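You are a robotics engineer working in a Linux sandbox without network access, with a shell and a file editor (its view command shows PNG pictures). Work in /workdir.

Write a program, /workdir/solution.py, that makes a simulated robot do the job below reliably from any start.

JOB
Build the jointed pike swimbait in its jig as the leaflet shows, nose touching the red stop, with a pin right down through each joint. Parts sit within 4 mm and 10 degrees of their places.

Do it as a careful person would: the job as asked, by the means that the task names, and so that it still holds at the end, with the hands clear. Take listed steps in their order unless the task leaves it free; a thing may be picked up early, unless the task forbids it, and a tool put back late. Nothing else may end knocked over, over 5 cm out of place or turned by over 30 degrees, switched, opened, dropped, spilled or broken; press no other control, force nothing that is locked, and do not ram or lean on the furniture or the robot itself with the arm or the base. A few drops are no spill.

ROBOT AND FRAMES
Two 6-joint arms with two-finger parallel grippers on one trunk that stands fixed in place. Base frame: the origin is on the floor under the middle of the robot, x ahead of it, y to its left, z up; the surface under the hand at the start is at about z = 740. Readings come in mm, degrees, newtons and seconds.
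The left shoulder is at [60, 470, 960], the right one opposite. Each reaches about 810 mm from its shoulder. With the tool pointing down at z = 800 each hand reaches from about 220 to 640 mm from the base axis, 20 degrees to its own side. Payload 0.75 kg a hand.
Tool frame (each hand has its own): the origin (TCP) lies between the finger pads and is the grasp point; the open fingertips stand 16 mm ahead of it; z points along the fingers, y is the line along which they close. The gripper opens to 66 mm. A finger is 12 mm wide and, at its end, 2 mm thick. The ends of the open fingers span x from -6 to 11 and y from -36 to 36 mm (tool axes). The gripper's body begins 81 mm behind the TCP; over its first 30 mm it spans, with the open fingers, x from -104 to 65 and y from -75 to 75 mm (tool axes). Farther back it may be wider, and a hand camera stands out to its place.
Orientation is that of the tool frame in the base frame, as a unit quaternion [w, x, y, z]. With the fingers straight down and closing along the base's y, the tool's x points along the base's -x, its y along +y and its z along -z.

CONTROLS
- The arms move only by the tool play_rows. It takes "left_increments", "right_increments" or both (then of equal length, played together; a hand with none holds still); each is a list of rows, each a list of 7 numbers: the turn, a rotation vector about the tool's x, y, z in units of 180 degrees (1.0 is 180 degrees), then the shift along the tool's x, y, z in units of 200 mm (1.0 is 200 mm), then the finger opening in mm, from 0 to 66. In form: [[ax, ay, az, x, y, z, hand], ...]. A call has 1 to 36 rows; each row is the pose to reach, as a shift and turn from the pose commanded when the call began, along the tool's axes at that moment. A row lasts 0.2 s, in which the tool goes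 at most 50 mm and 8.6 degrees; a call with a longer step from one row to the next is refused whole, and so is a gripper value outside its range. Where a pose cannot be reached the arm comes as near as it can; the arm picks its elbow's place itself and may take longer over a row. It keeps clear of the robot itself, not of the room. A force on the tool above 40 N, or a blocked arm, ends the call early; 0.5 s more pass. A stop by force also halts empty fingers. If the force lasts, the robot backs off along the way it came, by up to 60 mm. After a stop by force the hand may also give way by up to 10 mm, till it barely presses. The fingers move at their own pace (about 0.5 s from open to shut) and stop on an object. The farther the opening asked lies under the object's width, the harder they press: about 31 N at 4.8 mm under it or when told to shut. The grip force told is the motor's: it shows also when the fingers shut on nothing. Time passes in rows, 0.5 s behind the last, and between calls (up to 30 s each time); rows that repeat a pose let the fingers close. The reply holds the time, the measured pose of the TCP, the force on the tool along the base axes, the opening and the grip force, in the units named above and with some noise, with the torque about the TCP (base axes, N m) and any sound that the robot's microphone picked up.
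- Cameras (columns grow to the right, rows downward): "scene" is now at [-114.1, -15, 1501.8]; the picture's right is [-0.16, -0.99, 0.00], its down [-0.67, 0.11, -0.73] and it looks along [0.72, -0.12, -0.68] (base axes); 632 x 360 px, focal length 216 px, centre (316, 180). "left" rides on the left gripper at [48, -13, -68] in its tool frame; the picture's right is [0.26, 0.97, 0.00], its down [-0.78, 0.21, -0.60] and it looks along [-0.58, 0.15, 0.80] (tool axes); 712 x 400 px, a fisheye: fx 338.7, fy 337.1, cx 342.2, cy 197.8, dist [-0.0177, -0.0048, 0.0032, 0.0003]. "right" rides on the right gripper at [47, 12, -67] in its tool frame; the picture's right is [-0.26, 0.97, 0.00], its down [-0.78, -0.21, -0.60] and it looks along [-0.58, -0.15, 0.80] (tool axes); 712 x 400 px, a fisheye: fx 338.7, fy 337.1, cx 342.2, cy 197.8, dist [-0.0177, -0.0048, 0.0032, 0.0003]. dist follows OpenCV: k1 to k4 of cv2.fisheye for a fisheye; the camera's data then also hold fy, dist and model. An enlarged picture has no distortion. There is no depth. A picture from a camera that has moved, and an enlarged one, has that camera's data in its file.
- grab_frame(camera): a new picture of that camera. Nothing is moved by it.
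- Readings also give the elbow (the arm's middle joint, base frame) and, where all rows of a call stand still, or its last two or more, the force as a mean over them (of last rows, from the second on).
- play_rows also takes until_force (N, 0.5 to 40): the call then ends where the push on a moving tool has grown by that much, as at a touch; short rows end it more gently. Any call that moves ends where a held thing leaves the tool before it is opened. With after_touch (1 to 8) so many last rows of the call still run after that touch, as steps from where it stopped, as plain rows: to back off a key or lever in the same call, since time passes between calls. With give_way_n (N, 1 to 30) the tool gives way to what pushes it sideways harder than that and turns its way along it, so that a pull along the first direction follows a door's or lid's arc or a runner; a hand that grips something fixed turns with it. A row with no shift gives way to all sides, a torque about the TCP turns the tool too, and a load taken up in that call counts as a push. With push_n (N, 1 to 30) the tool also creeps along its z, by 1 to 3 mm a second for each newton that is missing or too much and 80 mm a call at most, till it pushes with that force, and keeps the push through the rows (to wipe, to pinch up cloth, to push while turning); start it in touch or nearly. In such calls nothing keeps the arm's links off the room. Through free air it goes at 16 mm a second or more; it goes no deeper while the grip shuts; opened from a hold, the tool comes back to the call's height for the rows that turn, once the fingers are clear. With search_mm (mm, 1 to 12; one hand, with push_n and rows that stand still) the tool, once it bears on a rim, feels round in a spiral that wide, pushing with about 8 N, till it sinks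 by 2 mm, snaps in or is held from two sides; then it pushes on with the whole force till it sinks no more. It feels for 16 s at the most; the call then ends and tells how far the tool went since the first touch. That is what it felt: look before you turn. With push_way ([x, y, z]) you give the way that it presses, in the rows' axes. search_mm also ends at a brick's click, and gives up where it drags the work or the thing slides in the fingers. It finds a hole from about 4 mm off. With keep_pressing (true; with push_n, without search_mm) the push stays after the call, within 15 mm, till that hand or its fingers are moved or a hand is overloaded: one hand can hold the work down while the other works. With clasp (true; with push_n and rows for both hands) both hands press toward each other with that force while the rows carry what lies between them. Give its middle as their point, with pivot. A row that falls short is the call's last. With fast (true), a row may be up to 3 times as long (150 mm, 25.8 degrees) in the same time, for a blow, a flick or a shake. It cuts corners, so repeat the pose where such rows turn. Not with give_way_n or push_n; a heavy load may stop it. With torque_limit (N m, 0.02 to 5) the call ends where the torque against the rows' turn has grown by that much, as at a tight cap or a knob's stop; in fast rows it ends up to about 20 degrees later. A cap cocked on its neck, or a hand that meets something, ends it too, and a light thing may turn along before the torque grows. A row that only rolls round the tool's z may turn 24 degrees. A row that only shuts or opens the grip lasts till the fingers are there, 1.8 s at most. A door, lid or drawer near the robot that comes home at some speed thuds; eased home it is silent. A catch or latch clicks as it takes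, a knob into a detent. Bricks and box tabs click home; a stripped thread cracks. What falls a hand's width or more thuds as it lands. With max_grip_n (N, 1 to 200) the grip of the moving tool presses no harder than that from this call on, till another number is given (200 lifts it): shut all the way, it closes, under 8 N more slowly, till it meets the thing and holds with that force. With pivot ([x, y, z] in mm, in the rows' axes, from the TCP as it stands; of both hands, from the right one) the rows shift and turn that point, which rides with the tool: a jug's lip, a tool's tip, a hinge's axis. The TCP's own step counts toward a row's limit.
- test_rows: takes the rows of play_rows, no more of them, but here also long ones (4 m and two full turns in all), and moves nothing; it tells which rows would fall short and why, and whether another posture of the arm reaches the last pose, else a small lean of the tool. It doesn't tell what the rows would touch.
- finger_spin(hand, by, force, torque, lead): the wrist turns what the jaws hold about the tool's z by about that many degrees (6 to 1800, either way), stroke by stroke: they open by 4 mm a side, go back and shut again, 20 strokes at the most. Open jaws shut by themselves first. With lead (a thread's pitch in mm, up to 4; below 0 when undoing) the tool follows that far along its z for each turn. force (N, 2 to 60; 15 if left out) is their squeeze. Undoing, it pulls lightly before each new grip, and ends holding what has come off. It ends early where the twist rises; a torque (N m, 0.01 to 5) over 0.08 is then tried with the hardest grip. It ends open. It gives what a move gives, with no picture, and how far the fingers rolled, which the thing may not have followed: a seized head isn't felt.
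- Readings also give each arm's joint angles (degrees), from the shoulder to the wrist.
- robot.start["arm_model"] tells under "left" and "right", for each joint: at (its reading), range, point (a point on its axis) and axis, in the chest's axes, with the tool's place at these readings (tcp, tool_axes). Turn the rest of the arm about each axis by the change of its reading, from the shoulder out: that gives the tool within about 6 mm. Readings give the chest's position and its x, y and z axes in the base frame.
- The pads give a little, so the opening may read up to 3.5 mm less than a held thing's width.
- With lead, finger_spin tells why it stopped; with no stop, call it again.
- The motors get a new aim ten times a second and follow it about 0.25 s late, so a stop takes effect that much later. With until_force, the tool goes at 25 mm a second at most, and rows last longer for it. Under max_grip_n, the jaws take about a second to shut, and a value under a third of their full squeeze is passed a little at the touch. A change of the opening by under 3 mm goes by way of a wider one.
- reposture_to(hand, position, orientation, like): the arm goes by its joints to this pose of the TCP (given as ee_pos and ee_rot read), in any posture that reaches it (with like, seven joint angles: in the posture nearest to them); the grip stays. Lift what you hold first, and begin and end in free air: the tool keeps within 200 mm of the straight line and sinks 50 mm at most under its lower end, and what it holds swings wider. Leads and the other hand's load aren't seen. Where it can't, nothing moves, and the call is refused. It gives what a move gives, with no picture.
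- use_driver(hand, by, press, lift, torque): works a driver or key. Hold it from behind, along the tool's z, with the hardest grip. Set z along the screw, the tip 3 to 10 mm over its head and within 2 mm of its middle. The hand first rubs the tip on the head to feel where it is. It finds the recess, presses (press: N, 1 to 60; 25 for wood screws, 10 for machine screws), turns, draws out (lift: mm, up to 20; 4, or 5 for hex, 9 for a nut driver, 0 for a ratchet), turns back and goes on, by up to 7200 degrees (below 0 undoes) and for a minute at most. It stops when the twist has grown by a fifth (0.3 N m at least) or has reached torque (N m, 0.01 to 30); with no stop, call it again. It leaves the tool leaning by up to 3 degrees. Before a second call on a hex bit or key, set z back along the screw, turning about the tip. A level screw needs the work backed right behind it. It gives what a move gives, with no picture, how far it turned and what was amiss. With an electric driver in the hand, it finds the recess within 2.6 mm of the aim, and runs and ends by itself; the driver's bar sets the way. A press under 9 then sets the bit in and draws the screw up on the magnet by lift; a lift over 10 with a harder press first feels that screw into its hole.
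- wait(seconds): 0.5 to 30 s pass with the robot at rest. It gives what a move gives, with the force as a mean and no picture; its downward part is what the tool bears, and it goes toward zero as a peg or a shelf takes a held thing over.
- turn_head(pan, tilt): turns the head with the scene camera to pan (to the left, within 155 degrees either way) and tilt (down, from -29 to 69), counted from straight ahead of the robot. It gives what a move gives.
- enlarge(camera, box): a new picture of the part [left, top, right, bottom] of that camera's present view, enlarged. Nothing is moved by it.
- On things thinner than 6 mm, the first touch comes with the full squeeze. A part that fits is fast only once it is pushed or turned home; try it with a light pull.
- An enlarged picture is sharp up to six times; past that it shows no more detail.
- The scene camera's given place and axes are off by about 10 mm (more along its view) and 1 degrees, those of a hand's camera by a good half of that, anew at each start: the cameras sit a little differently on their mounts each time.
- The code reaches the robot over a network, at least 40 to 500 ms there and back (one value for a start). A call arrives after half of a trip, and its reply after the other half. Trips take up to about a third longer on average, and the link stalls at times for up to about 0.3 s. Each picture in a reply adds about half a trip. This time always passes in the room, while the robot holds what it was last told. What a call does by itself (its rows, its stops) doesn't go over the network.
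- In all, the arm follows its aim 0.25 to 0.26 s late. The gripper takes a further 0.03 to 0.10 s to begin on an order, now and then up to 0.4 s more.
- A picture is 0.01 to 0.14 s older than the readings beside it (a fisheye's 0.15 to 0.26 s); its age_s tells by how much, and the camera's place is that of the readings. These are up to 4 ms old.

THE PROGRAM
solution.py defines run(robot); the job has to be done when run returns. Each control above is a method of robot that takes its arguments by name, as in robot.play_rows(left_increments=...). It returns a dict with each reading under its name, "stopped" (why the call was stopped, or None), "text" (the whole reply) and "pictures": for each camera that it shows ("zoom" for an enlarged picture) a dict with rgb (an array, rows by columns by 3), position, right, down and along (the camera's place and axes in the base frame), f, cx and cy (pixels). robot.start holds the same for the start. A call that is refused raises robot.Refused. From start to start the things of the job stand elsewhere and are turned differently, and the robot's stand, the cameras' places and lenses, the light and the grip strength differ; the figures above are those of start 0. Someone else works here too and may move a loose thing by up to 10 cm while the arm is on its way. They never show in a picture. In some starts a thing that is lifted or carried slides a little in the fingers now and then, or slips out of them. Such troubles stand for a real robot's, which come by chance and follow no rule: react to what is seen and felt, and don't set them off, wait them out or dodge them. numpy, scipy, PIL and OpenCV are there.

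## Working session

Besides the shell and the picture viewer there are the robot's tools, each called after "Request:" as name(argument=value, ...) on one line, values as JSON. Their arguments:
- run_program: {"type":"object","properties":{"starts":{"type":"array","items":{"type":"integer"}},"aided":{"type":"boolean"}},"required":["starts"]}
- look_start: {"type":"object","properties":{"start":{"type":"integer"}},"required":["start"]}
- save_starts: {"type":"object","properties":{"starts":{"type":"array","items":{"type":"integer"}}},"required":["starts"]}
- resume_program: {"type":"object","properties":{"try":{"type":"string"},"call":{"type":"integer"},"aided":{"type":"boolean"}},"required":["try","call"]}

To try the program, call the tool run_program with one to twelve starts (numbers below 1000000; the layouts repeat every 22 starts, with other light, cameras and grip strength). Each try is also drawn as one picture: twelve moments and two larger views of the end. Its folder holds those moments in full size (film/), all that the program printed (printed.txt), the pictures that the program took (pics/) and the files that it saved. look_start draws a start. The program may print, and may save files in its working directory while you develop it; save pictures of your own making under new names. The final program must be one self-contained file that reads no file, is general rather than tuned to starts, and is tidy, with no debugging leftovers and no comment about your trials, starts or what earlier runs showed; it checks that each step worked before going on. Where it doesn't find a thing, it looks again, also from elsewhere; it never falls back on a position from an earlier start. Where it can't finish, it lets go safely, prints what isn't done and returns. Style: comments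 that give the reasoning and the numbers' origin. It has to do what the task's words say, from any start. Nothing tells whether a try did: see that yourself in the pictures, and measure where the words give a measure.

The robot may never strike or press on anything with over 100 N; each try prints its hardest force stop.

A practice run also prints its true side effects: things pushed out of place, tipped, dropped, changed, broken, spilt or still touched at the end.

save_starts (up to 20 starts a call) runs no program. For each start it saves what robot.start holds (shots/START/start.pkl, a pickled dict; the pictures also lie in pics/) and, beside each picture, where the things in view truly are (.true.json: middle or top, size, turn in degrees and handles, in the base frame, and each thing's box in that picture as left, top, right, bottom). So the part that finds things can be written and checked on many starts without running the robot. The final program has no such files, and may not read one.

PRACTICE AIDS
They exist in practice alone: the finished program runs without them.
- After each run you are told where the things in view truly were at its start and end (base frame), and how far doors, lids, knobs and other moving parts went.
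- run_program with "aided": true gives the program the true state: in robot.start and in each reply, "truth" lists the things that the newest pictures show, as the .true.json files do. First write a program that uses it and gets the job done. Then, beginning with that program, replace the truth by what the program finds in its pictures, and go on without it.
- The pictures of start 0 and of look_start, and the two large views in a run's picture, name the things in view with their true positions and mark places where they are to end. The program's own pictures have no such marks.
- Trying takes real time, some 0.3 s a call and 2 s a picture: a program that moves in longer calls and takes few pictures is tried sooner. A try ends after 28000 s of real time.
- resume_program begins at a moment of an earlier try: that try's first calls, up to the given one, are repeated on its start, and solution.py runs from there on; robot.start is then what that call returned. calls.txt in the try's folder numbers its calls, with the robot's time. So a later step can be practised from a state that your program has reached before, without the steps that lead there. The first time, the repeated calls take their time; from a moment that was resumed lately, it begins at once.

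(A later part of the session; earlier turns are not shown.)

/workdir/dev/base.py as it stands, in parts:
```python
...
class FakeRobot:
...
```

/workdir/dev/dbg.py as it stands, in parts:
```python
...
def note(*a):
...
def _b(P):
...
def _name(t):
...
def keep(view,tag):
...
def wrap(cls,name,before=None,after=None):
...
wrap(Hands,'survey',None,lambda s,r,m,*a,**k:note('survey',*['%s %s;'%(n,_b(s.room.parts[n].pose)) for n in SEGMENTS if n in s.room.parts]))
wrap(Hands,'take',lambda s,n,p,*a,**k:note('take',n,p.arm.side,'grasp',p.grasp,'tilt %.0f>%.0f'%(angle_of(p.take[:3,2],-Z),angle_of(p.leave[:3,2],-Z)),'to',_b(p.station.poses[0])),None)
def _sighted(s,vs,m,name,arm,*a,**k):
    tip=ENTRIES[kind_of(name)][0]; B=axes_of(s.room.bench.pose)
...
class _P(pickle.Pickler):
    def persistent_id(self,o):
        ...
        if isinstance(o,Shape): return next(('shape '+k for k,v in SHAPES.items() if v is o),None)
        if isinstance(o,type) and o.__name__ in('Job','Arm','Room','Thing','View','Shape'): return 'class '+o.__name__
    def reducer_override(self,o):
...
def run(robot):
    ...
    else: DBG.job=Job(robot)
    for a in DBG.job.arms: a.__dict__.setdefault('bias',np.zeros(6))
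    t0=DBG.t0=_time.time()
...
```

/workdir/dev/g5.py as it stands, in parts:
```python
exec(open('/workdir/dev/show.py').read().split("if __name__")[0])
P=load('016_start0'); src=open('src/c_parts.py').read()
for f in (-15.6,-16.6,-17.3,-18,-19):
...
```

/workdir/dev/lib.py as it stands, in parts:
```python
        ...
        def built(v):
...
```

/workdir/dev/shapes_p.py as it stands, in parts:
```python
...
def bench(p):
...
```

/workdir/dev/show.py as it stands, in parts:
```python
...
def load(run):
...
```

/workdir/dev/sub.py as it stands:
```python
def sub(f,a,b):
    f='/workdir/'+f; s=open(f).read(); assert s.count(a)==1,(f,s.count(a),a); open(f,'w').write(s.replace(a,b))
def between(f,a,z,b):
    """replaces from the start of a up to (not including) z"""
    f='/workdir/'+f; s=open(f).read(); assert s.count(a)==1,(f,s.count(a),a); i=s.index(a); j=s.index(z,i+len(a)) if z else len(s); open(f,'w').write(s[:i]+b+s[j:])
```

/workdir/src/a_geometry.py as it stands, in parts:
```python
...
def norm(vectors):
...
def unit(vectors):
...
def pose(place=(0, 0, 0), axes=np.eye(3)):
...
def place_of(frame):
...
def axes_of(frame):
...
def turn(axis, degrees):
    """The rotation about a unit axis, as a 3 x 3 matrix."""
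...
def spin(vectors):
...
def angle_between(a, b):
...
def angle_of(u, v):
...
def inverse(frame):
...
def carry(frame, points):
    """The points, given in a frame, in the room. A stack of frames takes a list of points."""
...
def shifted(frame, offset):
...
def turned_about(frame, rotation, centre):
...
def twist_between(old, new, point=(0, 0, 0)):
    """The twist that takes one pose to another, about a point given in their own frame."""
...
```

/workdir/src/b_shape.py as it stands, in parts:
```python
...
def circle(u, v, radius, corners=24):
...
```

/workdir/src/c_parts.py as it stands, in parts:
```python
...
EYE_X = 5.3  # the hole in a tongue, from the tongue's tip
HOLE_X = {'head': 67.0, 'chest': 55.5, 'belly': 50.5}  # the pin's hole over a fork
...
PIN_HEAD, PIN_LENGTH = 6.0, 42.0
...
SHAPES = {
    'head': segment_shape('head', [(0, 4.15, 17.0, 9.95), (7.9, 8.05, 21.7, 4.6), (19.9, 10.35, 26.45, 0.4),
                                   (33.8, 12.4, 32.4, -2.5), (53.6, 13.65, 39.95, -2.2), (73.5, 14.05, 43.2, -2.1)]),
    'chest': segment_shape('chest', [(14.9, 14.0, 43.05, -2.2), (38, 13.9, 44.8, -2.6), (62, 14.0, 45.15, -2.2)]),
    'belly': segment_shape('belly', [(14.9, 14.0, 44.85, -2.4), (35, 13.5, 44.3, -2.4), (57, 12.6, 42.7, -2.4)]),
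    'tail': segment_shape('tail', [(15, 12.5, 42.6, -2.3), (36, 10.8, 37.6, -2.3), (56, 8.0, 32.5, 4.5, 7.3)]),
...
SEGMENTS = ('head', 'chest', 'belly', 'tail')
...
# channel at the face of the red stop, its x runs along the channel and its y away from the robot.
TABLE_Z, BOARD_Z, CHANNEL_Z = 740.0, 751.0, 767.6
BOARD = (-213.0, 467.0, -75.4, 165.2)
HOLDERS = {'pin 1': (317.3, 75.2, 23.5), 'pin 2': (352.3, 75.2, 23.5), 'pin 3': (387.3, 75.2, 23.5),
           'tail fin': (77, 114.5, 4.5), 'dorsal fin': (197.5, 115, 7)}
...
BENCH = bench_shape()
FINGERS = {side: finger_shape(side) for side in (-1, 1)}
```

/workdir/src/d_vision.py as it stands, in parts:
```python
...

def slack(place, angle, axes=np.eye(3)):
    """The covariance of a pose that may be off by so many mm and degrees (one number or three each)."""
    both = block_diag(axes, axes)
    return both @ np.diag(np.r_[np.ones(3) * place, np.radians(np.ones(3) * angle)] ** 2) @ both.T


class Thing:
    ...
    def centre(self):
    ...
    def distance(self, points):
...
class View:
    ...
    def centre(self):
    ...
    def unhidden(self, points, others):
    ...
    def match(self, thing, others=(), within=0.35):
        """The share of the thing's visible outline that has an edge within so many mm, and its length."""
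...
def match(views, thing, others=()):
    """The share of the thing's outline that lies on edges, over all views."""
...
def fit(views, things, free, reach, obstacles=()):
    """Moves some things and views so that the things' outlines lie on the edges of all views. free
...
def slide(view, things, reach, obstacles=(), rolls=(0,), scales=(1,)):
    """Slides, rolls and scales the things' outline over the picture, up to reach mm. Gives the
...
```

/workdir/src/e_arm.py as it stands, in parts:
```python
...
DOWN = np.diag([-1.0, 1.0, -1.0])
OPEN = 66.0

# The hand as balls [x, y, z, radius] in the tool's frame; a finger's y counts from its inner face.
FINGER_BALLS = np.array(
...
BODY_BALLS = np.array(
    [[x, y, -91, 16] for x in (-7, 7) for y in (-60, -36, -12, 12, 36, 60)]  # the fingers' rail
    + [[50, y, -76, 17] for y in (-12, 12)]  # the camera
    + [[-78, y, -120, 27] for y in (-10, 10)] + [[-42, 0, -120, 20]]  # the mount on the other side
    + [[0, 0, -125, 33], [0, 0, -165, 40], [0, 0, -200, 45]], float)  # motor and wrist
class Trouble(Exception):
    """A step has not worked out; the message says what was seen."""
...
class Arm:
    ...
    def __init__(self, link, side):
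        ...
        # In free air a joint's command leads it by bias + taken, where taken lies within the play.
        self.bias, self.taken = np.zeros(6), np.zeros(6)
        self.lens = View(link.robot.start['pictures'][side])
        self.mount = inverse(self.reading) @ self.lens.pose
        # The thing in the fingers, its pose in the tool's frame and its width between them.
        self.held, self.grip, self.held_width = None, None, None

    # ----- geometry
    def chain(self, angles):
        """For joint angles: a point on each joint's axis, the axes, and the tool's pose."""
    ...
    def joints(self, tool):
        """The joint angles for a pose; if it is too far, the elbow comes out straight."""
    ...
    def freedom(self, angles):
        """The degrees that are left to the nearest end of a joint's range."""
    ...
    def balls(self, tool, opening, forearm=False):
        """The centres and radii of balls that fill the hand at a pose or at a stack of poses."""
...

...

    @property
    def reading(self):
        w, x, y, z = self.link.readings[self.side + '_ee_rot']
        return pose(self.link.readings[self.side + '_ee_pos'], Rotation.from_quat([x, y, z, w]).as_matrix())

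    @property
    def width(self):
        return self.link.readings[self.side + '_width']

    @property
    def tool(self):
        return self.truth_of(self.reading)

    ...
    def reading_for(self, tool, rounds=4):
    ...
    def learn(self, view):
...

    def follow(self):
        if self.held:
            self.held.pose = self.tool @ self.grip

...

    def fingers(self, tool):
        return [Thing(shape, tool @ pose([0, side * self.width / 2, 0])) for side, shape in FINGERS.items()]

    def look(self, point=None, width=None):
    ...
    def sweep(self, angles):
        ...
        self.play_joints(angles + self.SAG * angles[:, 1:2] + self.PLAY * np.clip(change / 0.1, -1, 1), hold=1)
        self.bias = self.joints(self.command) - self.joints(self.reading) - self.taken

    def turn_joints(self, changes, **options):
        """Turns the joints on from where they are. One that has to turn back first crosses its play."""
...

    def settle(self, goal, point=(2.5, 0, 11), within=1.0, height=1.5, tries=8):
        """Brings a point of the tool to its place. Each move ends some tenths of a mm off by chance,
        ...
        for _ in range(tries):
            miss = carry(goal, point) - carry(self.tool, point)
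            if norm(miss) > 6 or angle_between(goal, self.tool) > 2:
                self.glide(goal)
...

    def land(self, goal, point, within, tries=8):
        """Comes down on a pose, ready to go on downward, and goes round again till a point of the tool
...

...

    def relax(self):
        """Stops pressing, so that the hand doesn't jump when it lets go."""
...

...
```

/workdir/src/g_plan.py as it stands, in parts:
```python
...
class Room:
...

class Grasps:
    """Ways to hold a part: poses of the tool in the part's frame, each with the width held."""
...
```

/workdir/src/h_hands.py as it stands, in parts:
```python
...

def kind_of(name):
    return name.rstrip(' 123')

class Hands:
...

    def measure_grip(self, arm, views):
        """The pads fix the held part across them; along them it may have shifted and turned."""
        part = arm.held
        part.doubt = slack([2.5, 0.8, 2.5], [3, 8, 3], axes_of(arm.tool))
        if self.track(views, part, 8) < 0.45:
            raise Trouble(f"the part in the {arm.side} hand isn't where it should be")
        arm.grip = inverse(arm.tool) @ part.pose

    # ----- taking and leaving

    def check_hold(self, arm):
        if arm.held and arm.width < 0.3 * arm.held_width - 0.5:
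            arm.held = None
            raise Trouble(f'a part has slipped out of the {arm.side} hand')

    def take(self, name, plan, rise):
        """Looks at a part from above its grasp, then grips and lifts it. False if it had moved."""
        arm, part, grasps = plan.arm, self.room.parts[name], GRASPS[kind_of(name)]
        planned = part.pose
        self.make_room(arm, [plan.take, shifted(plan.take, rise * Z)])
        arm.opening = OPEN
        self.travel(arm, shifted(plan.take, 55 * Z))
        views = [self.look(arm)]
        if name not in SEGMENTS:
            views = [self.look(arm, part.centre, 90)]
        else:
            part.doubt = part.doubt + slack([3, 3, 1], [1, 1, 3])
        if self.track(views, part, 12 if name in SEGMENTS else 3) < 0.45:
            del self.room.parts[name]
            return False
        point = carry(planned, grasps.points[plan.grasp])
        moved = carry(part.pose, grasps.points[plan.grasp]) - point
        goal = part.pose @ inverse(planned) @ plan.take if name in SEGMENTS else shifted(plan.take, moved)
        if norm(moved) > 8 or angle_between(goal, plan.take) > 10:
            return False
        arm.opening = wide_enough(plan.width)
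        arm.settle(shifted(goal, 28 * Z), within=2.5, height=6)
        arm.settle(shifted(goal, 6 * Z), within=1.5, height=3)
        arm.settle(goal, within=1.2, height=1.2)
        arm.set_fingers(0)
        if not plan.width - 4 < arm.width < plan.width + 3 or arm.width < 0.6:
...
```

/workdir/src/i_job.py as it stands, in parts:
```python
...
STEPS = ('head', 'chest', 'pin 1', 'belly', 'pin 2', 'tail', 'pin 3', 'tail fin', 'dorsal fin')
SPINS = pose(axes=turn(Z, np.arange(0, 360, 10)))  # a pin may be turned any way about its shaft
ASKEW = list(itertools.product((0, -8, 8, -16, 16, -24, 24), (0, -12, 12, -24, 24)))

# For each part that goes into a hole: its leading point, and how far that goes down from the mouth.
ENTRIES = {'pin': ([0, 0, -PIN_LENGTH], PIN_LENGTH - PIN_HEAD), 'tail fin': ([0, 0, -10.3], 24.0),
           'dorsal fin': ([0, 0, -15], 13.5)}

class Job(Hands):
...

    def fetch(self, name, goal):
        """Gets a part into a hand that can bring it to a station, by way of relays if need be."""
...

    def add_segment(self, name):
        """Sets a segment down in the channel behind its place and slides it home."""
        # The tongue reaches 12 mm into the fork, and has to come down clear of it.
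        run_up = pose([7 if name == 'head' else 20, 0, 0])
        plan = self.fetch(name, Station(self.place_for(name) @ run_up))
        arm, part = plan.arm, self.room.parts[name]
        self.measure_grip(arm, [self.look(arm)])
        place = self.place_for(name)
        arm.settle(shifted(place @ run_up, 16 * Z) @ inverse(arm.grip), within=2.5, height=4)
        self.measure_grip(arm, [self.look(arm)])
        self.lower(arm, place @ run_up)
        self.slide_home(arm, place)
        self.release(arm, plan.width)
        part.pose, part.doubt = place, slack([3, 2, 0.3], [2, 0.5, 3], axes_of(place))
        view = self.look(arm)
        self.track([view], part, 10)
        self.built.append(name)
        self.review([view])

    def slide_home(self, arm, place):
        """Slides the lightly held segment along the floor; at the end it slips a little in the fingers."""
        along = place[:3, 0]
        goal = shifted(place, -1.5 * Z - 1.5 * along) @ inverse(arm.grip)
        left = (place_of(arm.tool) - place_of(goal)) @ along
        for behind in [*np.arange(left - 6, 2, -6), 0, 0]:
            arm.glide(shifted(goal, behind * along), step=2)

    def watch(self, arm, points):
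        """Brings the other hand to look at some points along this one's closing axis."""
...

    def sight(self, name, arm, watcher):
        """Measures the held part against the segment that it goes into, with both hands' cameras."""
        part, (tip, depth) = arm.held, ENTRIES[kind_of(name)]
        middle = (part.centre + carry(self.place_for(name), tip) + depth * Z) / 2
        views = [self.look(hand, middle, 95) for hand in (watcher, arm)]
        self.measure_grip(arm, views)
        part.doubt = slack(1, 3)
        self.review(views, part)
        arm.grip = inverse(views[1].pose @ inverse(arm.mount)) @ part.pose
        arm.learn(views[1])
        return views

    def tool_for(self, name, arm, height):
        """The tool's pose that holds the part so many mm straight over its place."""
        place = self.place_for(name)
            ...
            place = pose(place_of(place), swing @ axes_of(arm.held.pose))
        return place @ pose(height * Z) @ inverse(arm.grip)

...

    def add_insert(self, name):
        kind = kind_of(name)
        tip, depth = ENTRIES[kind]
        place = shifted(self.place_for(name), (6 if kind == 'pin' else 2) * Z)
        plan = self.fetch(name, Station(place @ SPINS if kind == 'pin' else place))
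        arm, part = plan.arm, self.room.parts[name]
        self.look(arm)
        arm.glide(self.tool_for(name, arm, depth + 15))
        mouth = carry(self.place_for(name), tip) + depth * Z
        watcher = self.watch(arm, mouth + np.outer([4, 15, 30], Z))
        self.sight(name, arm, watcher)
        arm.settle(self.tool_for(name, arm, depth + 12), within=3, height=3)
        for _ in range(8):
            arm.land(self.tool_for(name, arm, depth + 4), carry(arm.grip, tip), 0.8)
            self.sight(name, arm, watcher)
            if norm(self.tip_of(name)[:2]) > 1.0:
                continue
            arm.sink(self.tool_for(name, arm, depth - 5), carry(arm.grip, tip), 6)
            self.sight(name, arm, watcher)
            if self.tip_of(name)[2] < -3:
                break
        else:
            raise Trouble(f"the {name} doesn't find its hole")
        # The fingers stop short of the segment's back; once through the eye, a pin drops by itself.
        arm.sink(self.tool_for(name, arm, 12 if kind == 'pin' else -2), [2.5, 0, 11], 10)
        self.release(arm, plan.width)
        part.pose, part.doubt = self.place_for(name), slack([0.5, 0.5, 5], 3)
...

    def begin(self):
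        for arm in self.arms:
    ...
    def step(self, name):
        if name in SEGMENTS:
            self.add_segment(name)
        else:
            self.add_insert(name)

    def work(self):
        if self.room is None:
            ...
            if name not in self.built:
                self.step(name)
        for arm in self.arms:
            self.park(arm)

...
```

View /workdir/pics/m.png

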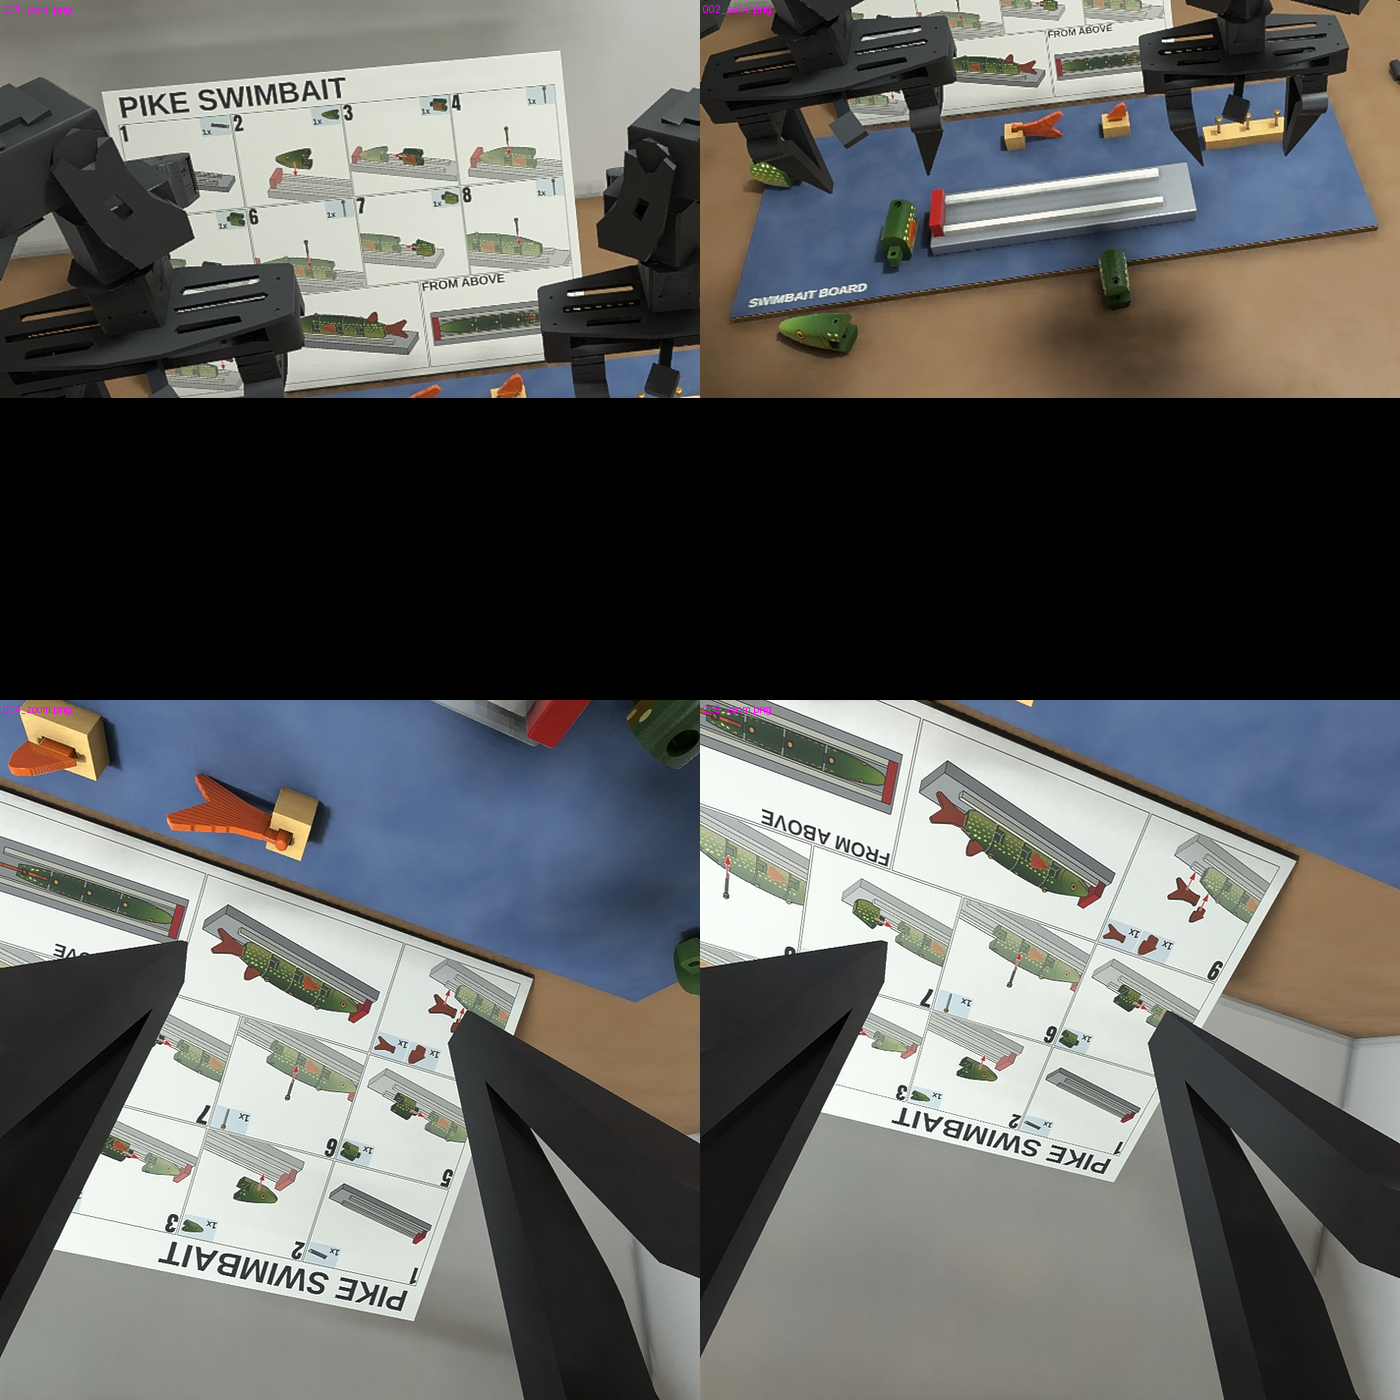

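```bash
cd /workdir && cp -r src dev/src_ctx4 && cat > /tmp/e1.py <<'EOF'
exec(open('/workdir/dev/sub.py').read())
# ---------------- vision: a prior that turns about another point
sub('src/d_vision.py','''def slack(place, angle, axes=np.eye(3)):
    """The covariance of a pose that may be off by so many mm and degrees (one number or three each)."""
    both = block_diag(axes, axes)
''','''def slack(place, angle, axes=np.eye(3), lever=np.zeros(3)):
    """The covariance of a pose that may be off by so many mm and degrees (one number or three each).
    lever leads from the point about which it turns to its pivot."""
    both = block_diag(axes, axes)
    both[:3, 3:] = np.cross(axes.T, lever).T
''')
# ---------------- arm
sub('src/e_arm.py','''        self.bias, self.taken = np.zeros(6), np.zeros(6)
''','''        self.bias, self.taken, self.landings = np.zeros(6), np.zeros(6), 0
''')
sub('src/e_arm.py','''        self.bias = self.joints(self.command) - self.joints(self.reading) - self.taken

''','''        self.bias, self.landings = self.joints(self.command) - self.joints(self.reading) - self.taken, 0

''')
between('src/e_arm.py','    def land(self','    def relax(self','''    def outward_at(self, tool):
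        return unit((place_of(tool) - self.shoulder) * [1, 1, 0])

    def land(self, goal, point, within, tries=8):
        """Comes down on a pose, ready to go on downward, and goes round again till a point of the tool
        is near enough. The slant takes every joint across its play; it lies where nothing can be touched."""
        slant = 12 * np.cross(Z, self.outward_at(goal)) - 5 * self.outward_at(goal)
        path = np.outer([0, 1, 1, 0.5, 0, 0, 0], slant) + np.outer([28, 40, 40, 28, 16, 6, 0], Z)
        # The waist has no part in going down: backed into the middle of its play, it can't creep on.
        back = np.radians(0.8 * self.PLAY[0]) * np.cross(Z, place_of(goal) - self.shoulder)
        for _ in range(tries):
            # The height scatters most, so it stops short and sinks the rest of the way by the readings.
            reading = self.reading_for(shifted(goal, (4 if self.landings else 8) * Z))
            angles = self.joints(reading)
            if self.freedom(angles) < -3:
                raise Trouble(f'the {self.side} arm does not reach')
            taken = np.clip(angles - self.joints(shifted(reading, path[1])), -self.PLAY, self.PLAY)
            command = self.chain(angles + self.bias + taken)[2]
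            self.play([shifted(self.command, 22 * Z), *shifted(command, path), shifted(command, back)])
            self.landings += 1
            self.bias = self.bias + (angles - self.joints(self.reading)) / min(self.landings, 3)
            if norm(self.miss(goal, point)[:2]) < within + 0.5:
                self.sink(goal, point, 5)
                if norm(self.miss(goal, point)[:2]) < within:
                    return True
        return False

    def sink(self, goal, point, force=8):
        """Goes on straight down till a point of the tool is at its goal's height, or till the tool
        presses with about so many N, which is one for each mm that it lags. True if it got there."""
        lead = (place_of(self.reading) - place_of(self.command))[2]
        for _ in range(12):
            miss = self.miss(goal, point)
            lag = (place_of(self.reading) - place_of(self.command))[2] - lead
            if miss[2] > -1.5 or lag > force:
                break
            down = min(-miss[2], 7, force + 2 - lag)
            # Left to itself the hand drifts outward by 0.08 mm for each mm that it sinks.
            way = 0.6 * miss * [1, 1, 0] - down * (Z + 0.08 * self.outward_at(goal))
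            self.play(shifted(self.command, np.outer([1 / 3, 2 / 3, 1], way)))
        return miss[2] > -1.5

''')
sub('src/e_arm.py','''    def settle(self, goal, point=(2.5, 0, 11), within=1.0, height=1.5, tries=8):''','''    def miss(self, goal, point):
        return carry(goal, point) - carry(self.tool, point)

    def settle(self, goal, point=PADS, within=1.0, height=1.5, tries=8):''')
sub('src/e_arm.py','''            miss = carry(goal, point) - carry(self.tool, point)
            if norm(miss) > 6''','''            miss = self.miss(goal, point)
            if norm(miss) > 6''')
sub('src/e_arm.py','''OPEN = 66.0
''','''OPEN = 66.0
PADS = np.array([2.5, 0, 11])  # where the fingers hold small things, in the tool's frame
''')
sub('src/e_arm.py','''    def fingers(self, tool):
        return [Thing(shape, tool @ pose([0, side * self.width / 2, 0])) for side, shape in FINGERS.items()]
''','''    def fingers(self, tool, width=None):
        return [Thing(shape, tool @ pose([0, side * (width or self.width) / 2, 0])) for side, shape in FINGERS.items()]
''')
# ---------------- planner
between('src/g_plan.py','class Grasps:',None,'''# A way to hold a part: the tool's pose in the part's frame, the width held and the point held.
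Grasp = collections.namedtuple('Grasp', 'pose width point')


def grasps_at(point, depth, closing, width, pitches):
    """Grasps of a point at a depth along the fingers, pitched about the closing axis, either way round."""
    upright = np.array([-X, closing, np.cross(-X, closing)]).T
    axes = [turn(closing, pitch) @ upright * [side, side, 1] for side in (1, -1) for pitch in pitches]
    return [Grasp(pose(point - tool @ [PADS[0], 0, depth], tool), width, np.array(point, float)) for tool in axes]


def segment_grasps(flank_x, flank_width, back_x, back_height):
    """Across the flanks where they are widest, or across back and underside, near the centre of mass."""
    return (grasps_at([flank_x, 0, 22], 11, Y, flank_width, range(0, 360, 10))
            + grasps_at([back_x, 0, back_height / 2], 12, Z, back_height, range(0, 360, 10)))


GRASPS = {
    'head': segment_grasps(47, 26.3, 55, 40.3),
    'chest': segment_grasps(33, 27.8, 33, 44.4),
    'belly': segment_grasps(30, 27.2, 30, 44.4),
    'tail': segment_grasps(27, 23.0, 24, 40.5),
    'pin': grasps_at([0, 0, -PIN_HEAD / 2], 12.5, Y, 7.2, range(-60, -20, 5)),
    'tail fin': [grasp for point in ([16, 0, 2], [24, 0, 2], [34, 0, 3], [45, 0, 13])
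                 for grasp in grasps_at(point, 11, Y, 3.7, range(-65, 70, 5))],
    'dorsal fin': grasps_at([4, 0, 10], 12, Y, 3.5, range(-65, 70, 5)),
}


def wide_enough(width):
    return min(OPEN, width + 16)


class Station:
    """A place at which a part is taken or left: the part's poses there, any of which will do. The
    hand comes from rise mm above. At a pick-up the fingers may also come askew, since the part turns
    as they close. sights are points of the part that have to be steered there by eye."""

    def __init__(self, poses, askew=((0, 0),), rise=52.0, sights=None):
        self.poses, self.askew = np.reshape(poses, (-1, 4, 4)), np.array(askew, float)
        self.rise, self.sights = rise, sights

    def rate(self, room, arm, part, grasps):
        """For each grasp the cost of its best tool pose here, and that pose."""
        holds, widths = np.array([grasp.pose for grasp in grasps]), np.array([grasp.width for grasp in grasps])
        lean, twist = self.askew.T
        skew = pose(PADS) @ pose(axes=turn(X, lean) @ turn(Z, twist)) @ pose(-PADS)
        tools = (self.poses[None, :, None] @ holds[:, None, None] @ skew).reshape(len(grasps), -1, 4, 4)
        tilt = angle_of(tools[..., :3, 2], -Z)
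        cost = (tilt / 35) ** 2 + np.tile(norm(self.askew) / 4 + (norm(self.askew) / 8) ** 2, len(self.poses))
        cost[(tilt > 66) | (abs(tools[..., 2, 1]) > 0.45)] = np.inf
        for height in (0, self.rise):
            usable = np.isfinite(cost)
            cost[usable] += room.strain(arm, shifted(tools[usable], height * Z)) * (0.5 if self.sights is None else 1.5)
        # Only each grasp's best few poses are worth the test for room.
        cost[cost > np.sort(cost, 1)[:, :12][:, -1:]] = np.inf
        for width in np.unique(widths):
            usable = np.isfinite(cost) & (widths == width)[:, None]
            if usable.any():
                way_in = shifted(tools[usable][:, None], np.outer([0, 0.25, 0.5, 1], self.rise * Z))
                centres, radii = arm.balls(way_in, wide_enough(width))
                # The fingers come down beside the part, but the hand's body has to clear the part too.
                body = carry(inverse(self.poses[0]), centres[..., -len(BODY_BALLS):, :])
                gap = np.minimum(room.gaps(centres, radii, [part]), (part.shape.distance(body) - BODY_BALLS[:, 3]).min(-1)).min(-1)
                cost[usable] += np.where(gap > 0, 8 / (1 + np.maximum(gap, 0)), np.inf)
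        if self.sights is not None:
            for index, grasp in enumerate(grasps):
                arm.lens.pose = grasp.pose @ arm.mount
                cost[index] += 12 * (1 - arm.lens.unhidden(self.sights, arm.fingers(grasp.pose, grasp.width)).mean())
        best = cost.argmin(1)
        return cost[np.arange(len(cost)), best], tools[np.arange(len(cost)), best]


def relays(room, part):
    """Free spots at which a segment can be put down to be taken anew, by the other hand or another way."""
    spots = [[352, y, 0] for y in range(-180, 360, 60)]
    spots += [carry(room.bench.pose, [x, y, 0]) for x in (-160, -90, 400) for y in (-20, 50)]
    spots = np.array(spots, float)
    spots = spots[abs(inside_board(room.bench, spots)) > 45]
    tops = spots * [1, 1, 0] + (BOARD_Z + 45) * Z
    spots = spots[room.gaps(tops[:, None] + 45 * np.c_[circle(0, 0, 1, 8), np.zeros(8)], 15, [part]) > 8]
    return [Station(resting(room.bench, part.shape, turn(Z, yaw) @ RESTS[rest], spot))
            for spot in spots for rest in ('upright', 'end') for yaw in range(0, 360, 30)]


def meetings(room, part):
    """Poses in the air at which a part can go from hand to hand; over the jig, so that both hands see it."""
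    return [Station(pose([room.bench.centre[0] - 90, y, CHANNEL_Z + 110], turn(Z, yaw) @ turn(Y, pitch)), rise=0.0)
            for y in (-40, 20, 80) for yaw in (-105, -90, -75, 75, 90, 105) for pitch in (-30, 0, 30)]


def clashes(arm, grasps):
    """A cost for each pair of grasps that two hands hold at once; infinite where they would touch."""
    centres, radii = map(np.array, zip(*(arm.balls(grasp.pose, grasp.width + 8) for grasp in grasps)))
    gaps = np.array([((cdist(centres.reshape(-1, 3), mine) - radii[0]).min(1).reshape(radii.shape) - radii).min(1)
                     for mine in centres])
    return np.where(gaps > 5, 30 / np.maximum(gaps, 5), np.inf)


class Ways:
    """The cheapest ways of a part to its goal, over up to three of some other stations: those on the
    ground, where any hand may take it anew, and those in the air, where the other hand takes it."""

    def __init__(self, room, part, grasps, goal, others):
        self.room, self.part, self.grasps, self.stations = room, part, grasps, [goal, *others]
        rated = [[station.rate(room, arm, part, grasps) for station in self.stations] for arm in room.arms]
        # All of these go by arm, station and grasp.
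        costs, self.tools = (np.array([[pair[k] for pair in row] for row in rated]) for k in (0, 1))
        in_air = np.array([station.rise == 0 for station in self.stations])
        self.clashes = clashes(room.arms[0], grasps) if in_air.any() else np.zeros((len(grasps),) * 2)
        self.leaving = np.where(np.arange(len(self.stations))[:, None] == 0, costs, np.inf)
        for _ in range(3):
            self.taking = costs + self.leaving.min(1)[:, None]
            after = np.broadcast_to(20 + self.taking.min((0, 2))[:, None], costs.shape).copy()
            after[:, in_air] = (self.taking[::-1, in_air, None] + self.clashes).min(-1)
            after[:, 0] = 0
            self.leaving = costs + after

    def pick_up(self, start):
        """From a station: the cost, the hand that takes the part, its grasp and its tool's pose."""
        costs, tools = zip(*(start.rate(self.room, arm, self.part, self.grasps) for arm in self.room.arms))
        costs = costs + self.leaving.min(1)
        hand, grasp = np.unravel_index(costs.argmin(), costs.shape)
        return costs.min(), self.room.arms[hand], self.grasps[grasp], tools[hand][grasp]

    def next_stop(self, arm):
        """For a hand that has the last grasp: the cost, the next station, the tool's pose there, and
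        the other hand's grasp in case it takes the part there."""
        hand = self.room.arms.index(arm)
        stop = self.leaving[hand, :, -1].argmin()
        grasp = self.grasps[(self.taking[1 - hand, stop] + self.clashes[-1]).argmin()]
        return self.leaving[hand, stop, -1], self.stations[stop], self.tools[hand, stop, -1], grasp
''')
EOF
python3 /tmp/e1.py && sed -n 1,5p src/h_hands.py
```

```text
# ---------------------------------------------------------------------------------------------
# Looking, travelling, taking and leaving.
# ---------------------------------------------------------------------------------------------
```

```bash
cd /workdir && cat > /tmp/e2.py <<'EOF'
exec(open('/workdir/dev/sub.py').read())
between('src/g_plan.py','def meetings(','def clashes(','''def meetings(room):
    """Poses in the air at which a part can go from hand to hand; near the jig, so that both hands see it."""
    return [Station(pose([room.bench.centre[0] - 70, y, CHANNEL_Z + 110], turn(Z, yaw)), rise=0.0)
            for y in (-40, 20, 80) for yaw in (-105, -90, -75, 75, 90, 105)]


''')
sub('src/e_arm.py','''        # The thing in the fingers, its pose in the tool's frame and its width between them.
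        self.held, self.grip, self.held_width = None, None, None
''','''        self.held, self.grasp = None, None  # the thing in the fingers, and how it is held
''')
sub('src/e_arm.py','''    def follow(self):
''','''    @property
    def grip(self):
        """The held thing's pose in the tool's frame."""
        return inverse(self.grasp.pose)

    def regard(self, tool):
        """Notes that the held thing was seen where it is, while the tool was at a pose."""
        self.grasp = self.grasp._replace(pose=inverse(self.held.pose) @ tool)

    def follow(self):
''')
between('src/h_hands.py','    def measure_grip(',None,'''    def measure_grip(self, arm, views):
        """The pads fix the held part across them; along them it may have shifted and swung."""
        part, things, pads = arm.held, self.room.things, carry(arm.tool, PADS)
        believed = {part: (part.pose, slack([1.5, 0.8, 1.5], [3, 10, 3], axes_of(arm.tool), part.centre - pads))}
        swings = turned_about(part.pose, turn(arm.tool[:3, 1], np.outer([12, 25, 40, 60], [1, -1]).ravel()), pads)
        fits = []
        for start in (part.pose, None, *swings):
            part.pose = believed[part][0]
            part.pose = slide(views[0], [part], 12, things)[0] @ part.pose if start is None else start
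            fit(views, [part], believed, 3, things)
            # Most often nothing has changed, so another pose has to match clearly better.
            fits.append((match(views, part, things) - 0.07 * bool(fits), part.pose))
            if fits[-1][0] > 0.72:
                break
        score, part.pose = max(fits, key=lambda found: found[0])
        if score < 0.4:
            arm.follow()
            raise Trouble(f"the part in the {arm.side} hand can't be made out")
        arm.regard(arm.tool)
        return score

    # ----- taking and leaving

    def holder_of(self, name):
        return next((arm for arm in self.arms if arm.held and arm.held is self.room.parts.get(name)), None)

    def check_hold(self, arm):
        if arm.held and arm.width < 0.4 * arm.grasp.width:
            name = next(name for name, part in self.room.parts.items() if part is arm.held)
            arm.held = None
            del self.room.parts[name]
            raise Trouble(f'the {name} has slipped out of the {arm.side} hand')

    def aim(self, name, arm, grasp, tool, reach):
        """Looks at a part that is about to be taken, and moves the tool's planned pose along with it.
        Gives None if the part has to be planned for anew."""
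        part = self.room.parts[name]
        before, standing = part.pose, name not in SEGMENTS and not self.holder_of(name)
        view = self.look(arm) if name in SEGMENTS else self.look(arm, part.centre, 100)
        part.doubt = part.doubt + slack([reach / 4, reach / 4, reach / 12], [1, 1, reach / 4])
        if self.track([view], part, reach) < 0.45:
            part.pose = before
            if not self.holder_of(name) and name not in self.built:
                del self.room.parts[name]
                return None
        moved = carry(part.pose, grasp.point) - carry(before, grasp.point)
        # A part that stands in its holder is at the edge of the reach, so the tool keeps its angle.
        goal = shifted(tool, moved) if standing else part.pose @ inverse(before) @ tool
        return goal if norm(moved) < 8 and angle_between(goal, tool) < 12 else None

    def take(self, name, arm, grasp, tool, way=Z, force=200):
        """Comes in to a grasp from some way off, looking twice, and grips. False if the part had moved."""
        part = self.room.parts[name]
        arm.opening = OPEN
        self.travel(arm, shifted(tool, 55 * way))
        tool = self.aim(name, arm, grasp, tool, 12 if name in SEGMENTS else 4)
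        if tool is not None:
            arm.opening = wide_enough(grasp.width)
            arm.settle(shifted(tool, 28 * way), within=2.5, height=6)
            tool = self.aim(name, arm, grasp, tool, 4)
        if tool is None:
            return False
        arm.settle(shifted(tool, 6 * way), within=1.5, height=3)
        arm.settle(tool, within=1.2, height=1.2)
        arm.set_fingers(0, force)
        if not max(grasp.width - 4, 0.4 * grasp.width) < arm.width < grasp.width + 3:
            width = arm.width
            self.let_go(arm, grasp.width, way)
            raise Trouble(f'the fingers shut to {width:.1f} mm instead of on the {name}')
        # The pads have centred the part and turned it square to them.
        grip = inverse(arm.tool) @ part.pose
        if kind_of(name) == 'pin':
            swing = np.cross(grip[:3, 2], unit(grip[:3, 2] * [1, 0, 1]))
        else:
            swing = np.cross(axes_of(grip) @ grasp.pose[:3, 1], Y)
        point = carry(grip, grasp.point)
        grip = shifted(turned_about(grip, spin(swing), point), -point * Y)
        arm.held, arm.grasp = part, grasp._replace(pose=inverse(grip))
        return True

    def let_go(self, arm, width, way=Z):
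        """Opens the fingers a little, where they are, and draws them clear."""
        arm.relax()
        arm.held = None
        arm.set_fingers(wide_enough(width))
        arm.glide(shifted(arm.tool, 55 * way), step=12)

    def lower(self, arm, place):
        """Lets the held part down on its place. The grip eases, so that the part can lie flat."""
        point = carry(arm.grip, arm.held.pivot)
        for height, within in ((14, 2.0), (3, 1.0)):
            arm.settle(shifted(place, height * Z) @ arm.grasp.pose, point, within, height / 3 + 0.5)
        arm.glide(shifted(place, -1.5 * Z) @ arm.grasp.pose, step=2)
        arm.set_fingers(0, LIGHT_GRIP)

    def plan(self, name, goal, arm=None):
        """The next move of a part toward its goal: the pick-up or, for a hand that holds it, the next stop."""
        part, kind = self.room.parts[name], kind_of(name)
        grasps = GRASPS[kind] + ([arm.grasp] if arm else [])
        start = Station(part.pose @ SPINS) if kind == 'pin' else Station(part.pose, ASKEW)
        # A relay alone costs 20, so a straight way for less than 25 needs no rival.
        for others, enough in ((list, 25), (lambda: relays(self.room, part) if kind in SEGMENTS else meetings(self.room), np.inf)):
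            ways = Ways(self.room, part, grasps, goal, others())
            cost, *move = ways.next_stop(arm) if arm else ways.pick_up(start)
            if cost < enough:
                return move
        raise Trouble(f'no hand can bring the {name} to its place')

    def pick_up(self, name, goal):
        if name not in self.room.parts:
            self.survey()
        if name not in self.room.parts:
            raise Trouble(f'the {name} is nowhere to be seen')
        arm, grasp, tool = self.plan(name, goal)
        self.make_room(arm, [tool, shifted(tool, 60 * Z)])
        if self.take(name, arm, grasp, tool):
            start = arm.tool
            arm.glide(shifted(start, 22 * Z), step=5)
            arm.glide(shifted(start, 60 * Z), step=15)
            self.check_hold(arm)

    def hand_over(self, name, giver, grasp):
        taker, part = self.room.other_than(giver), giver.held
        tool = part.pose @ grasp.pose
        if self.take(name, taker, grasp, tool, -tool[:3, 2]):
            self.let_go(giver, grasp.width, -giver.tool[:3, 2])
        else:
            giver.regard(giver.tool)

    def fetch(self, name, goal):
        """Brings a part over a station, by way of relays and the other hand if need be. Gives the hand."""
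        for _ in range(12):
            arm = self.holder_of(name)
            if arm is None:
                self.pick_up(name, goal)
                continue
            station, tool, grasp = self.plan(name, goal, arm)
            self.make_room(arm, [tool, shifted(tool, station.rise * Z)])
            self.travel(arm, shifted(tool, station.rise * Z))
            view = self.look(arm)
            if station is goal:
                return arm, view
            if station.rise == 0:
                self.hand_over(name, arm, grasp)
            else:
                part = arm.held
                self.measure_grip(arm, [view])
                self.lower(arm, station.poses[0])
                self.let_go(arm, arm.grasp.width)
                part.pose, part.doubt = station.poses[0], slack([3, 3, 1], 4)
        raise Trouble(f'the {name} keeps getting away')
''')
sub('src/h_hands.py','''
def kind_of(name):''','''SPINS = pose(axes=turn(Z, np.arange(0, 360, 10)))  # a pin may be turned any way about its shaft
ASKEW = list(itertools.product((0, -8, 8, -16, 16, -24, 24), (0, -12, 12, -24, 24)))
LIGHT_GRIP = 4  # N; a part held so slips in the fingers before the board slides on the table


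def kind_of(name):''')
sub('src/i_job.py','''SPINS = pose(axes=turn(Z, np.arange(0, 360, 10)))  # a pin may be turned any way about its shaft
ASKEW = list(itertools.product((0, -8, 8, -16, 16, -24, 24), (0, -12, 12, -24, 24)))
''','')
between('src/i_job.py','    def fetch(','    def slide_home(','''    def add_segment(self, name):
        """Sets a segment down in the channel behind its place and slides it home."""
        # The tongue reaches 12 mm into the fork, and has to come down clear of it.
        run_up = pose([7 if name == 'head' else 20, 0, 0])
        arm, view = self.fetch(name, Station(self.place_for(name) @ run_up))
        self.measure_grip(arm, [view])
        arm.settle(shifted(self.place_for(name) @ run_up, 16 * Z) @ arm.grasp.pose, within=2.5, height=4)
        view = self.look(arm)
        self.measure_grip(arm, [view])
        self.review([view])
        self.lower(arm, self.place_for(name) @ run_up)
        self.slide_home(name, arm)

    def true_up(self, name):
        """Takes a segment of the fish lightly where it lies, and slides it to its place."""
        part = self.room.parts[name]
        ways = Ways(self.room, part, GRASPS[name], Station(self.place_for(name)), [])
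        cost, arm, grasp, tool = ways.pick_up(Station(part.pose))
        if np.isinf(cost):
            raise Trouble(f'no hand can get at the {name} in the jig')
        self.make_room(arm, [tool, shifted(tool, 60 * Z)])
        if self.take(name, arm, grasp, tool, force=LIGHT_GRIP):
            self.slide_home(name, arm)

''')
between('src/i_job.py','    def slide_home(','    def watch(','''    def slide_home(self, name, arm):
        """Slides the lightly held segment along the floor till the fish ahead of it meets the stop."""
        part, place = arm.held, self.place_for(name)
        along = place[:3, 0]
        gap = max(0, (place_of(self.room.parts['head'].pose) - place_of(self.room.bench.pose)) @ along) * (name != 'head')
        goal = shifted(place, -1.5 * Z - (gap + 1.5) * along) @ arm.grasp.pose
        left = (place_of(arm.tool) - place_of(goal)) @ along
        for behind in [*np.arange(left - 6, 2, -6), 0, 0]:
            arm.glide(shifted(goal, behind * along), step=2)
        self.let_go(arm, arm.grasp.width)
        part.pose, part.doubt = place, slack([3, 2, 0.3], [2, 0.5, 3], axes_of(place))
        view = self.look(arm)
        self.track([view], part, 10)
        if name not in self.built:
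            self.built.append(name)
        self.review([view])

    def misfit(self, name):
        """How many mm a segment's eye lies off the hole ahead of it, or the nose off the stop."""
        parts = self.room.parts
        if name == 'head':
            return norm(carry(inverse(self.room.bench.pose) @ parts[name].pose, [0, 0, 13])[:2] * [1, 0.5])
        ahead = SEGMENTS[SEGMENTS.index(name) - 1]
        return norm((carry(parts[name].pose, [EYE_X, 0, 20]) - carry(parts[ahead].pose, [HOLE_X[ahead], 0, 20]))[:2])

''')
between('src/i_job.py','    def sight(','    def tool_for(','''    def sight(self, name, arm, watcher):
        """Measures the held part against the segment that it goes into, with both hands' cameras."""
        part, (tip, depth) = arm.held, ENTRIES[kind_of(name)]
        self.check_hold(arm)
        middle = (part.centre + carry(self.place_for(name), tip) + depth * Z) / 2
        views = [self.look(hand, middle, 95) for hand in (watcher, arm)]
        self.measure_grip(arm, views)
        part.doubt = slack(0.7, 3, lever=part.centre - carry(arm.tool, PADS))
        self.review(views, part)
        arm.regard(views[1].pose @ inverse(arm.mount))
        arm.learn(views[1])
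        return views

''')
sub('src/i_job.py','return place @ pose(height * Z) @ inverse(arm.grip)','return place @ pose(height * Z) @ arm.grasp.pose')
between('src/i_job.py','    def add_insert(','    def begin(','''    def add_insert(self, name):
        kind = kind_of(name)
        tip, depth = ENTRIES[kind]
        place = shifted(self.place_for(name), (6 if kind == 'pin' else 2) * Z)
        arm, _ = self.fetch(name, Station(place @ SPINS if kind == 'pin' else place, sights=tip - np.outer([1, 6, 12], Z)))
        part, mouth = arm.held, carry(self.place_for(name), tip) + depth * Z
        watcher = self.watch(arm, mouth + np.outer([4, 15, 30], Z))
        self.sight(name, arm, watcher)
        for _ in range(12):
            arm.land(self.tool_for(name, arm, depth + 3), carry(arm.grip, tip), 0.8)
            self.sight(name, arm, watcher)
            # Under load the hand gives way by up to 3 mm unread, so it takes more than that to be in.
            if norm(self.tip_of(name)[:2]) < 1.0 and arm.sink(self.tool_for(name, arm, depth - 9), carry(arm.grip, tip), 6):
                break
        else:
            raise Trouble(f"the {name} doesn't find its hole")
        # The fingers stop short of the segment's back; once through the eye, a pin drops by itself.
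        arm.sink(self.tool_for(name, arm, 11 if kind == 'pin' else -3), PADS, 10)
        self.let_go(arm, arm.grasp.width)
        part.pose, part.doubt = self.place_for(name), slack([0.5, 0.5, 5], 3)
        view = self.look(watcher, mouth, 95)
        self.review([view])
        self.track([view], part, 6)
        self.built.append(name)

''')
sub('src/i_job.py','''            self.add_segment(name)
        else:''','''            self.add_segment(name)
            for _ in range(4):
                if self.misfit(name) > 1.4:
                    self.true_up(name)
        else:''')
sub('src/i_job.py','''                self.step(name)
        for arm''','''                self.step(name)
        self.true_up('tail')
        for arm''')
# ---- debugging trailer
sub('dev/dbg.py',"""wrap(Hands,'take',lambda s,n,p,*a,**k:note('take',n,p.arm.side,'grasp',p.grasp,'tilt %.0f>%.0f'%(angle_of(p.take[:3,2],-Z),angle_of(p.leave[:3,2],-Z)),'to',_b(p.station.poses[0])),None)
""","""wrap(Hands,'take',lambda s,n,arm,g,tool,*a,**k:note('take',n,arm.side,'at',g.point,'tilt %.0f'%angle_of(tool[:3,2],-Z),'camera','up' if tool[2,0]>0 else 'down'),lambda s,r,m,*a,**k:r or note('NOT TAKEN'))
wrap(Hands,'measure_grip',lambda s,a,vs:a.held.pose,lambda s,r,m,a,vs:(note('grip',_name(a.held),'pics',[v.index for v in vs],'%.2f'%r,'moved (tool axes)',(twist_between(m,a.held.pose,a.grasp.point).reshape(2,3)@axes_of(a.tool)).ravel()*[1,1,1,57,57,57]),[keep(v,'grip') for v in vs]))
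wrap(Job,'slide_home',None,lambda s,r,m,n,a:note('HOME',n,'misfit %.1f'%s.misfit(n),*[_b(s.room.parts[k].pose) for k in s.built if k in SEGMENTS]))
""")
sub('dev/dbg.py',"a.__dict__.setdefault('bias',np.zeros(6))","a.__dict__.setdefault('landings',0); a.__dict__.setdefault('grasp',None)")
sub('dev/dbg.py',"if isinstance(o,type) and o.__name__ in('Job','Arm','Room','Thing','View','Shape')","if isinstance(o,type) and o.__name__ in('Job','Arm','Room','Thing','View','Shape','Grasp')")
sub('src/c_parts.py','751.0, 767.6','751.0, 767.6')
EOF
python3 /tmp/e2.py && cat > dev/t2.py <<'EOF'
exec(open('/workdir/dev/base.py').read())
PLACE={'head':0,'chest':61.7,'belly':111.9,'tail':157.1}
def world(s):
    job=Job(FakeRobot(s))
    sh={4:50,14:50,8:-50}.get(s,0); b=Thing(BENCH,pose([485,175.5+sh,CHANNEL_Z],turn(Z,-90))); room=job.room=Room(b,job.arms)
    th={}
    for c in ['scene','left','right']:
        for t in json.load(open(f'/workdir/shots/{s}/pics/000_{c}.true.json'))['things']: th[t['name']]=t
    for k,t in th.items():
        if k.startswith('pike'):
            n=k.split()[1]; ax=turn(Z,t['yaw'])@(turn(X,90) if t['tilt']>60 else np.eye(3))
            room.parts[n]=Thing(SHAPES[n],pose(np.array(t['centre'])-ax@SHAPES[n].centre,ax))
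    for n,h in HOLDERS.items(): room.parts[n]=Thing(SHAPES[kind_of(n)],b.pose@pose(h))
    return job
def d(arm,tool): q=arm.joints(tool); return '%s t%.0f%s f%.0f e%.0f'%(arm.side[0],angle_of(tool[:3,2],-Z),'^' if tool[2,0]>0 else 'v',arm.freedom(q),q[2])
if __name__=='__main__':
  for s in map(int,sys.argv[1:]):
    job=world(s); room=job.room; B=room.bench.pose; print('start',s)
    for name in STEPS:
        t0=time.time(); kind=kind_of(name); part=room.parts[name]; o=name+':'; final=job.place_for(name)
        if kind in SEGMENTS: goal=Station(final@pose([7 if name=='head' else 20,0,0]))
        else:
            pl=shifted(final,(6 if kind=='pin' else 2)*Z); goal=Station(pl@SPINS if kind=='pin' else pl,sights=ENTRIES[kind][0]-np.outer([1,6,12],Z))
        arm=None
        try:
          for n in range(6):
            if arm is None:
                arm,g,tool=job.plan(name,goal); arm.grasp=g; o+=' take[%s %s sk%.0f]'%(d(arm,tool),g.point.astype(int),angle_of((part.pose@g.pose)[:3,1],tool[:3,1]) if kind!='pin' else 0)
            st,tool,g=job.plan(name,goal,arm); o+=' to[%s]'%d(arm,tool)
            if st is goal: break
            part.pose=st.poses[0]
            if st.rise==0: arm=room.other_than(arm); arm.grasp=g; o+=' hand[%s %s at %s]'%(d(arm,part.pose@g.pose),g.point.astype(int),place_of(part.pose).round())
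            else: arm=None
        except Trouble as e: o+=' FAIL'
        part.pose=final; job.built.append(name)
        if kind not in SEGMENTS or 'FAIL' in o or n: print('  ',o,'%.0fs'%(time.time()-t0),flush=True)
EOF
timeout 550 python3 dev/t2.py 0 4 8
```

```text
start 0
   pin 1: take[r t50v f25 e89 [ 0  0 -3] sk0] to[r t50v f12 e53] 0s
   pin 2: take[r t40^ f27 e86 [ 0  0 -3] sk0] to[r t40^ f18 e61] 0s
   pin 3: take[r t35^ f29 e87 [ 0  0 -3] sk0] to[r t35^ f23 e69] 0s
   tail fin: take[l t36v f6 e44 [24  0  2] sk8] to[l t35v f6 e40] 0s
   dorsal fin: take[r t50v f2 e40 [ 4  0 10] sk8] to[r t50v f22 e74] 0s
start 4
   pin 1: take[l t55v f2 e43 [ 0  0 -3] sk0] to[l t55v f34 e103] 0s
   pin 2: take[r t50v f24 e85 [ 0  0 -3] sk0] to[r t50v f12 e53] 0s
   pin 3: take[r t40v f26 e83 [ 0  0 -3] sk0] to[r t40v f18 e61] 0s
   tail fin: take[l t35v f5 e41 [24  0  2] sk0] to[l t35v f16 e59] 1s
   dorsal fin: take[l t47v f8 e50 [ 4  0 10] sk16] to[l t45v f25 e76] 0s
start 8
   pin 1: take[r t45v f28 e90 [ 0  0 -3] sk0] to[r t45v f19 e65] 0s
   pin 2: take[r t35v f29 e86 [ 0  0 -3] sk0] to[r t35v f23 e69] 0s
   tail: take[l t30^ f11 e52 [27  0 22] sk0] to[l t30^ f20 e74] take[r t10^ f26 e80 [27  0 22] sk0] to[r t10^ f19 e59] 7s
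   pin 3: take[r t25v f31 e88 [ 0  0 -3] sk0] to[r t25v f26 e71] 0s
   tail fin: take[r t47^ f3 e42 [45  0 13] sk16] to[r t45^ f29 e90] 0s
   dorsal fin: take[r t41v f8 e49 [ 4  0 10] sk8] to[r t40v f27 e78] 0s
```

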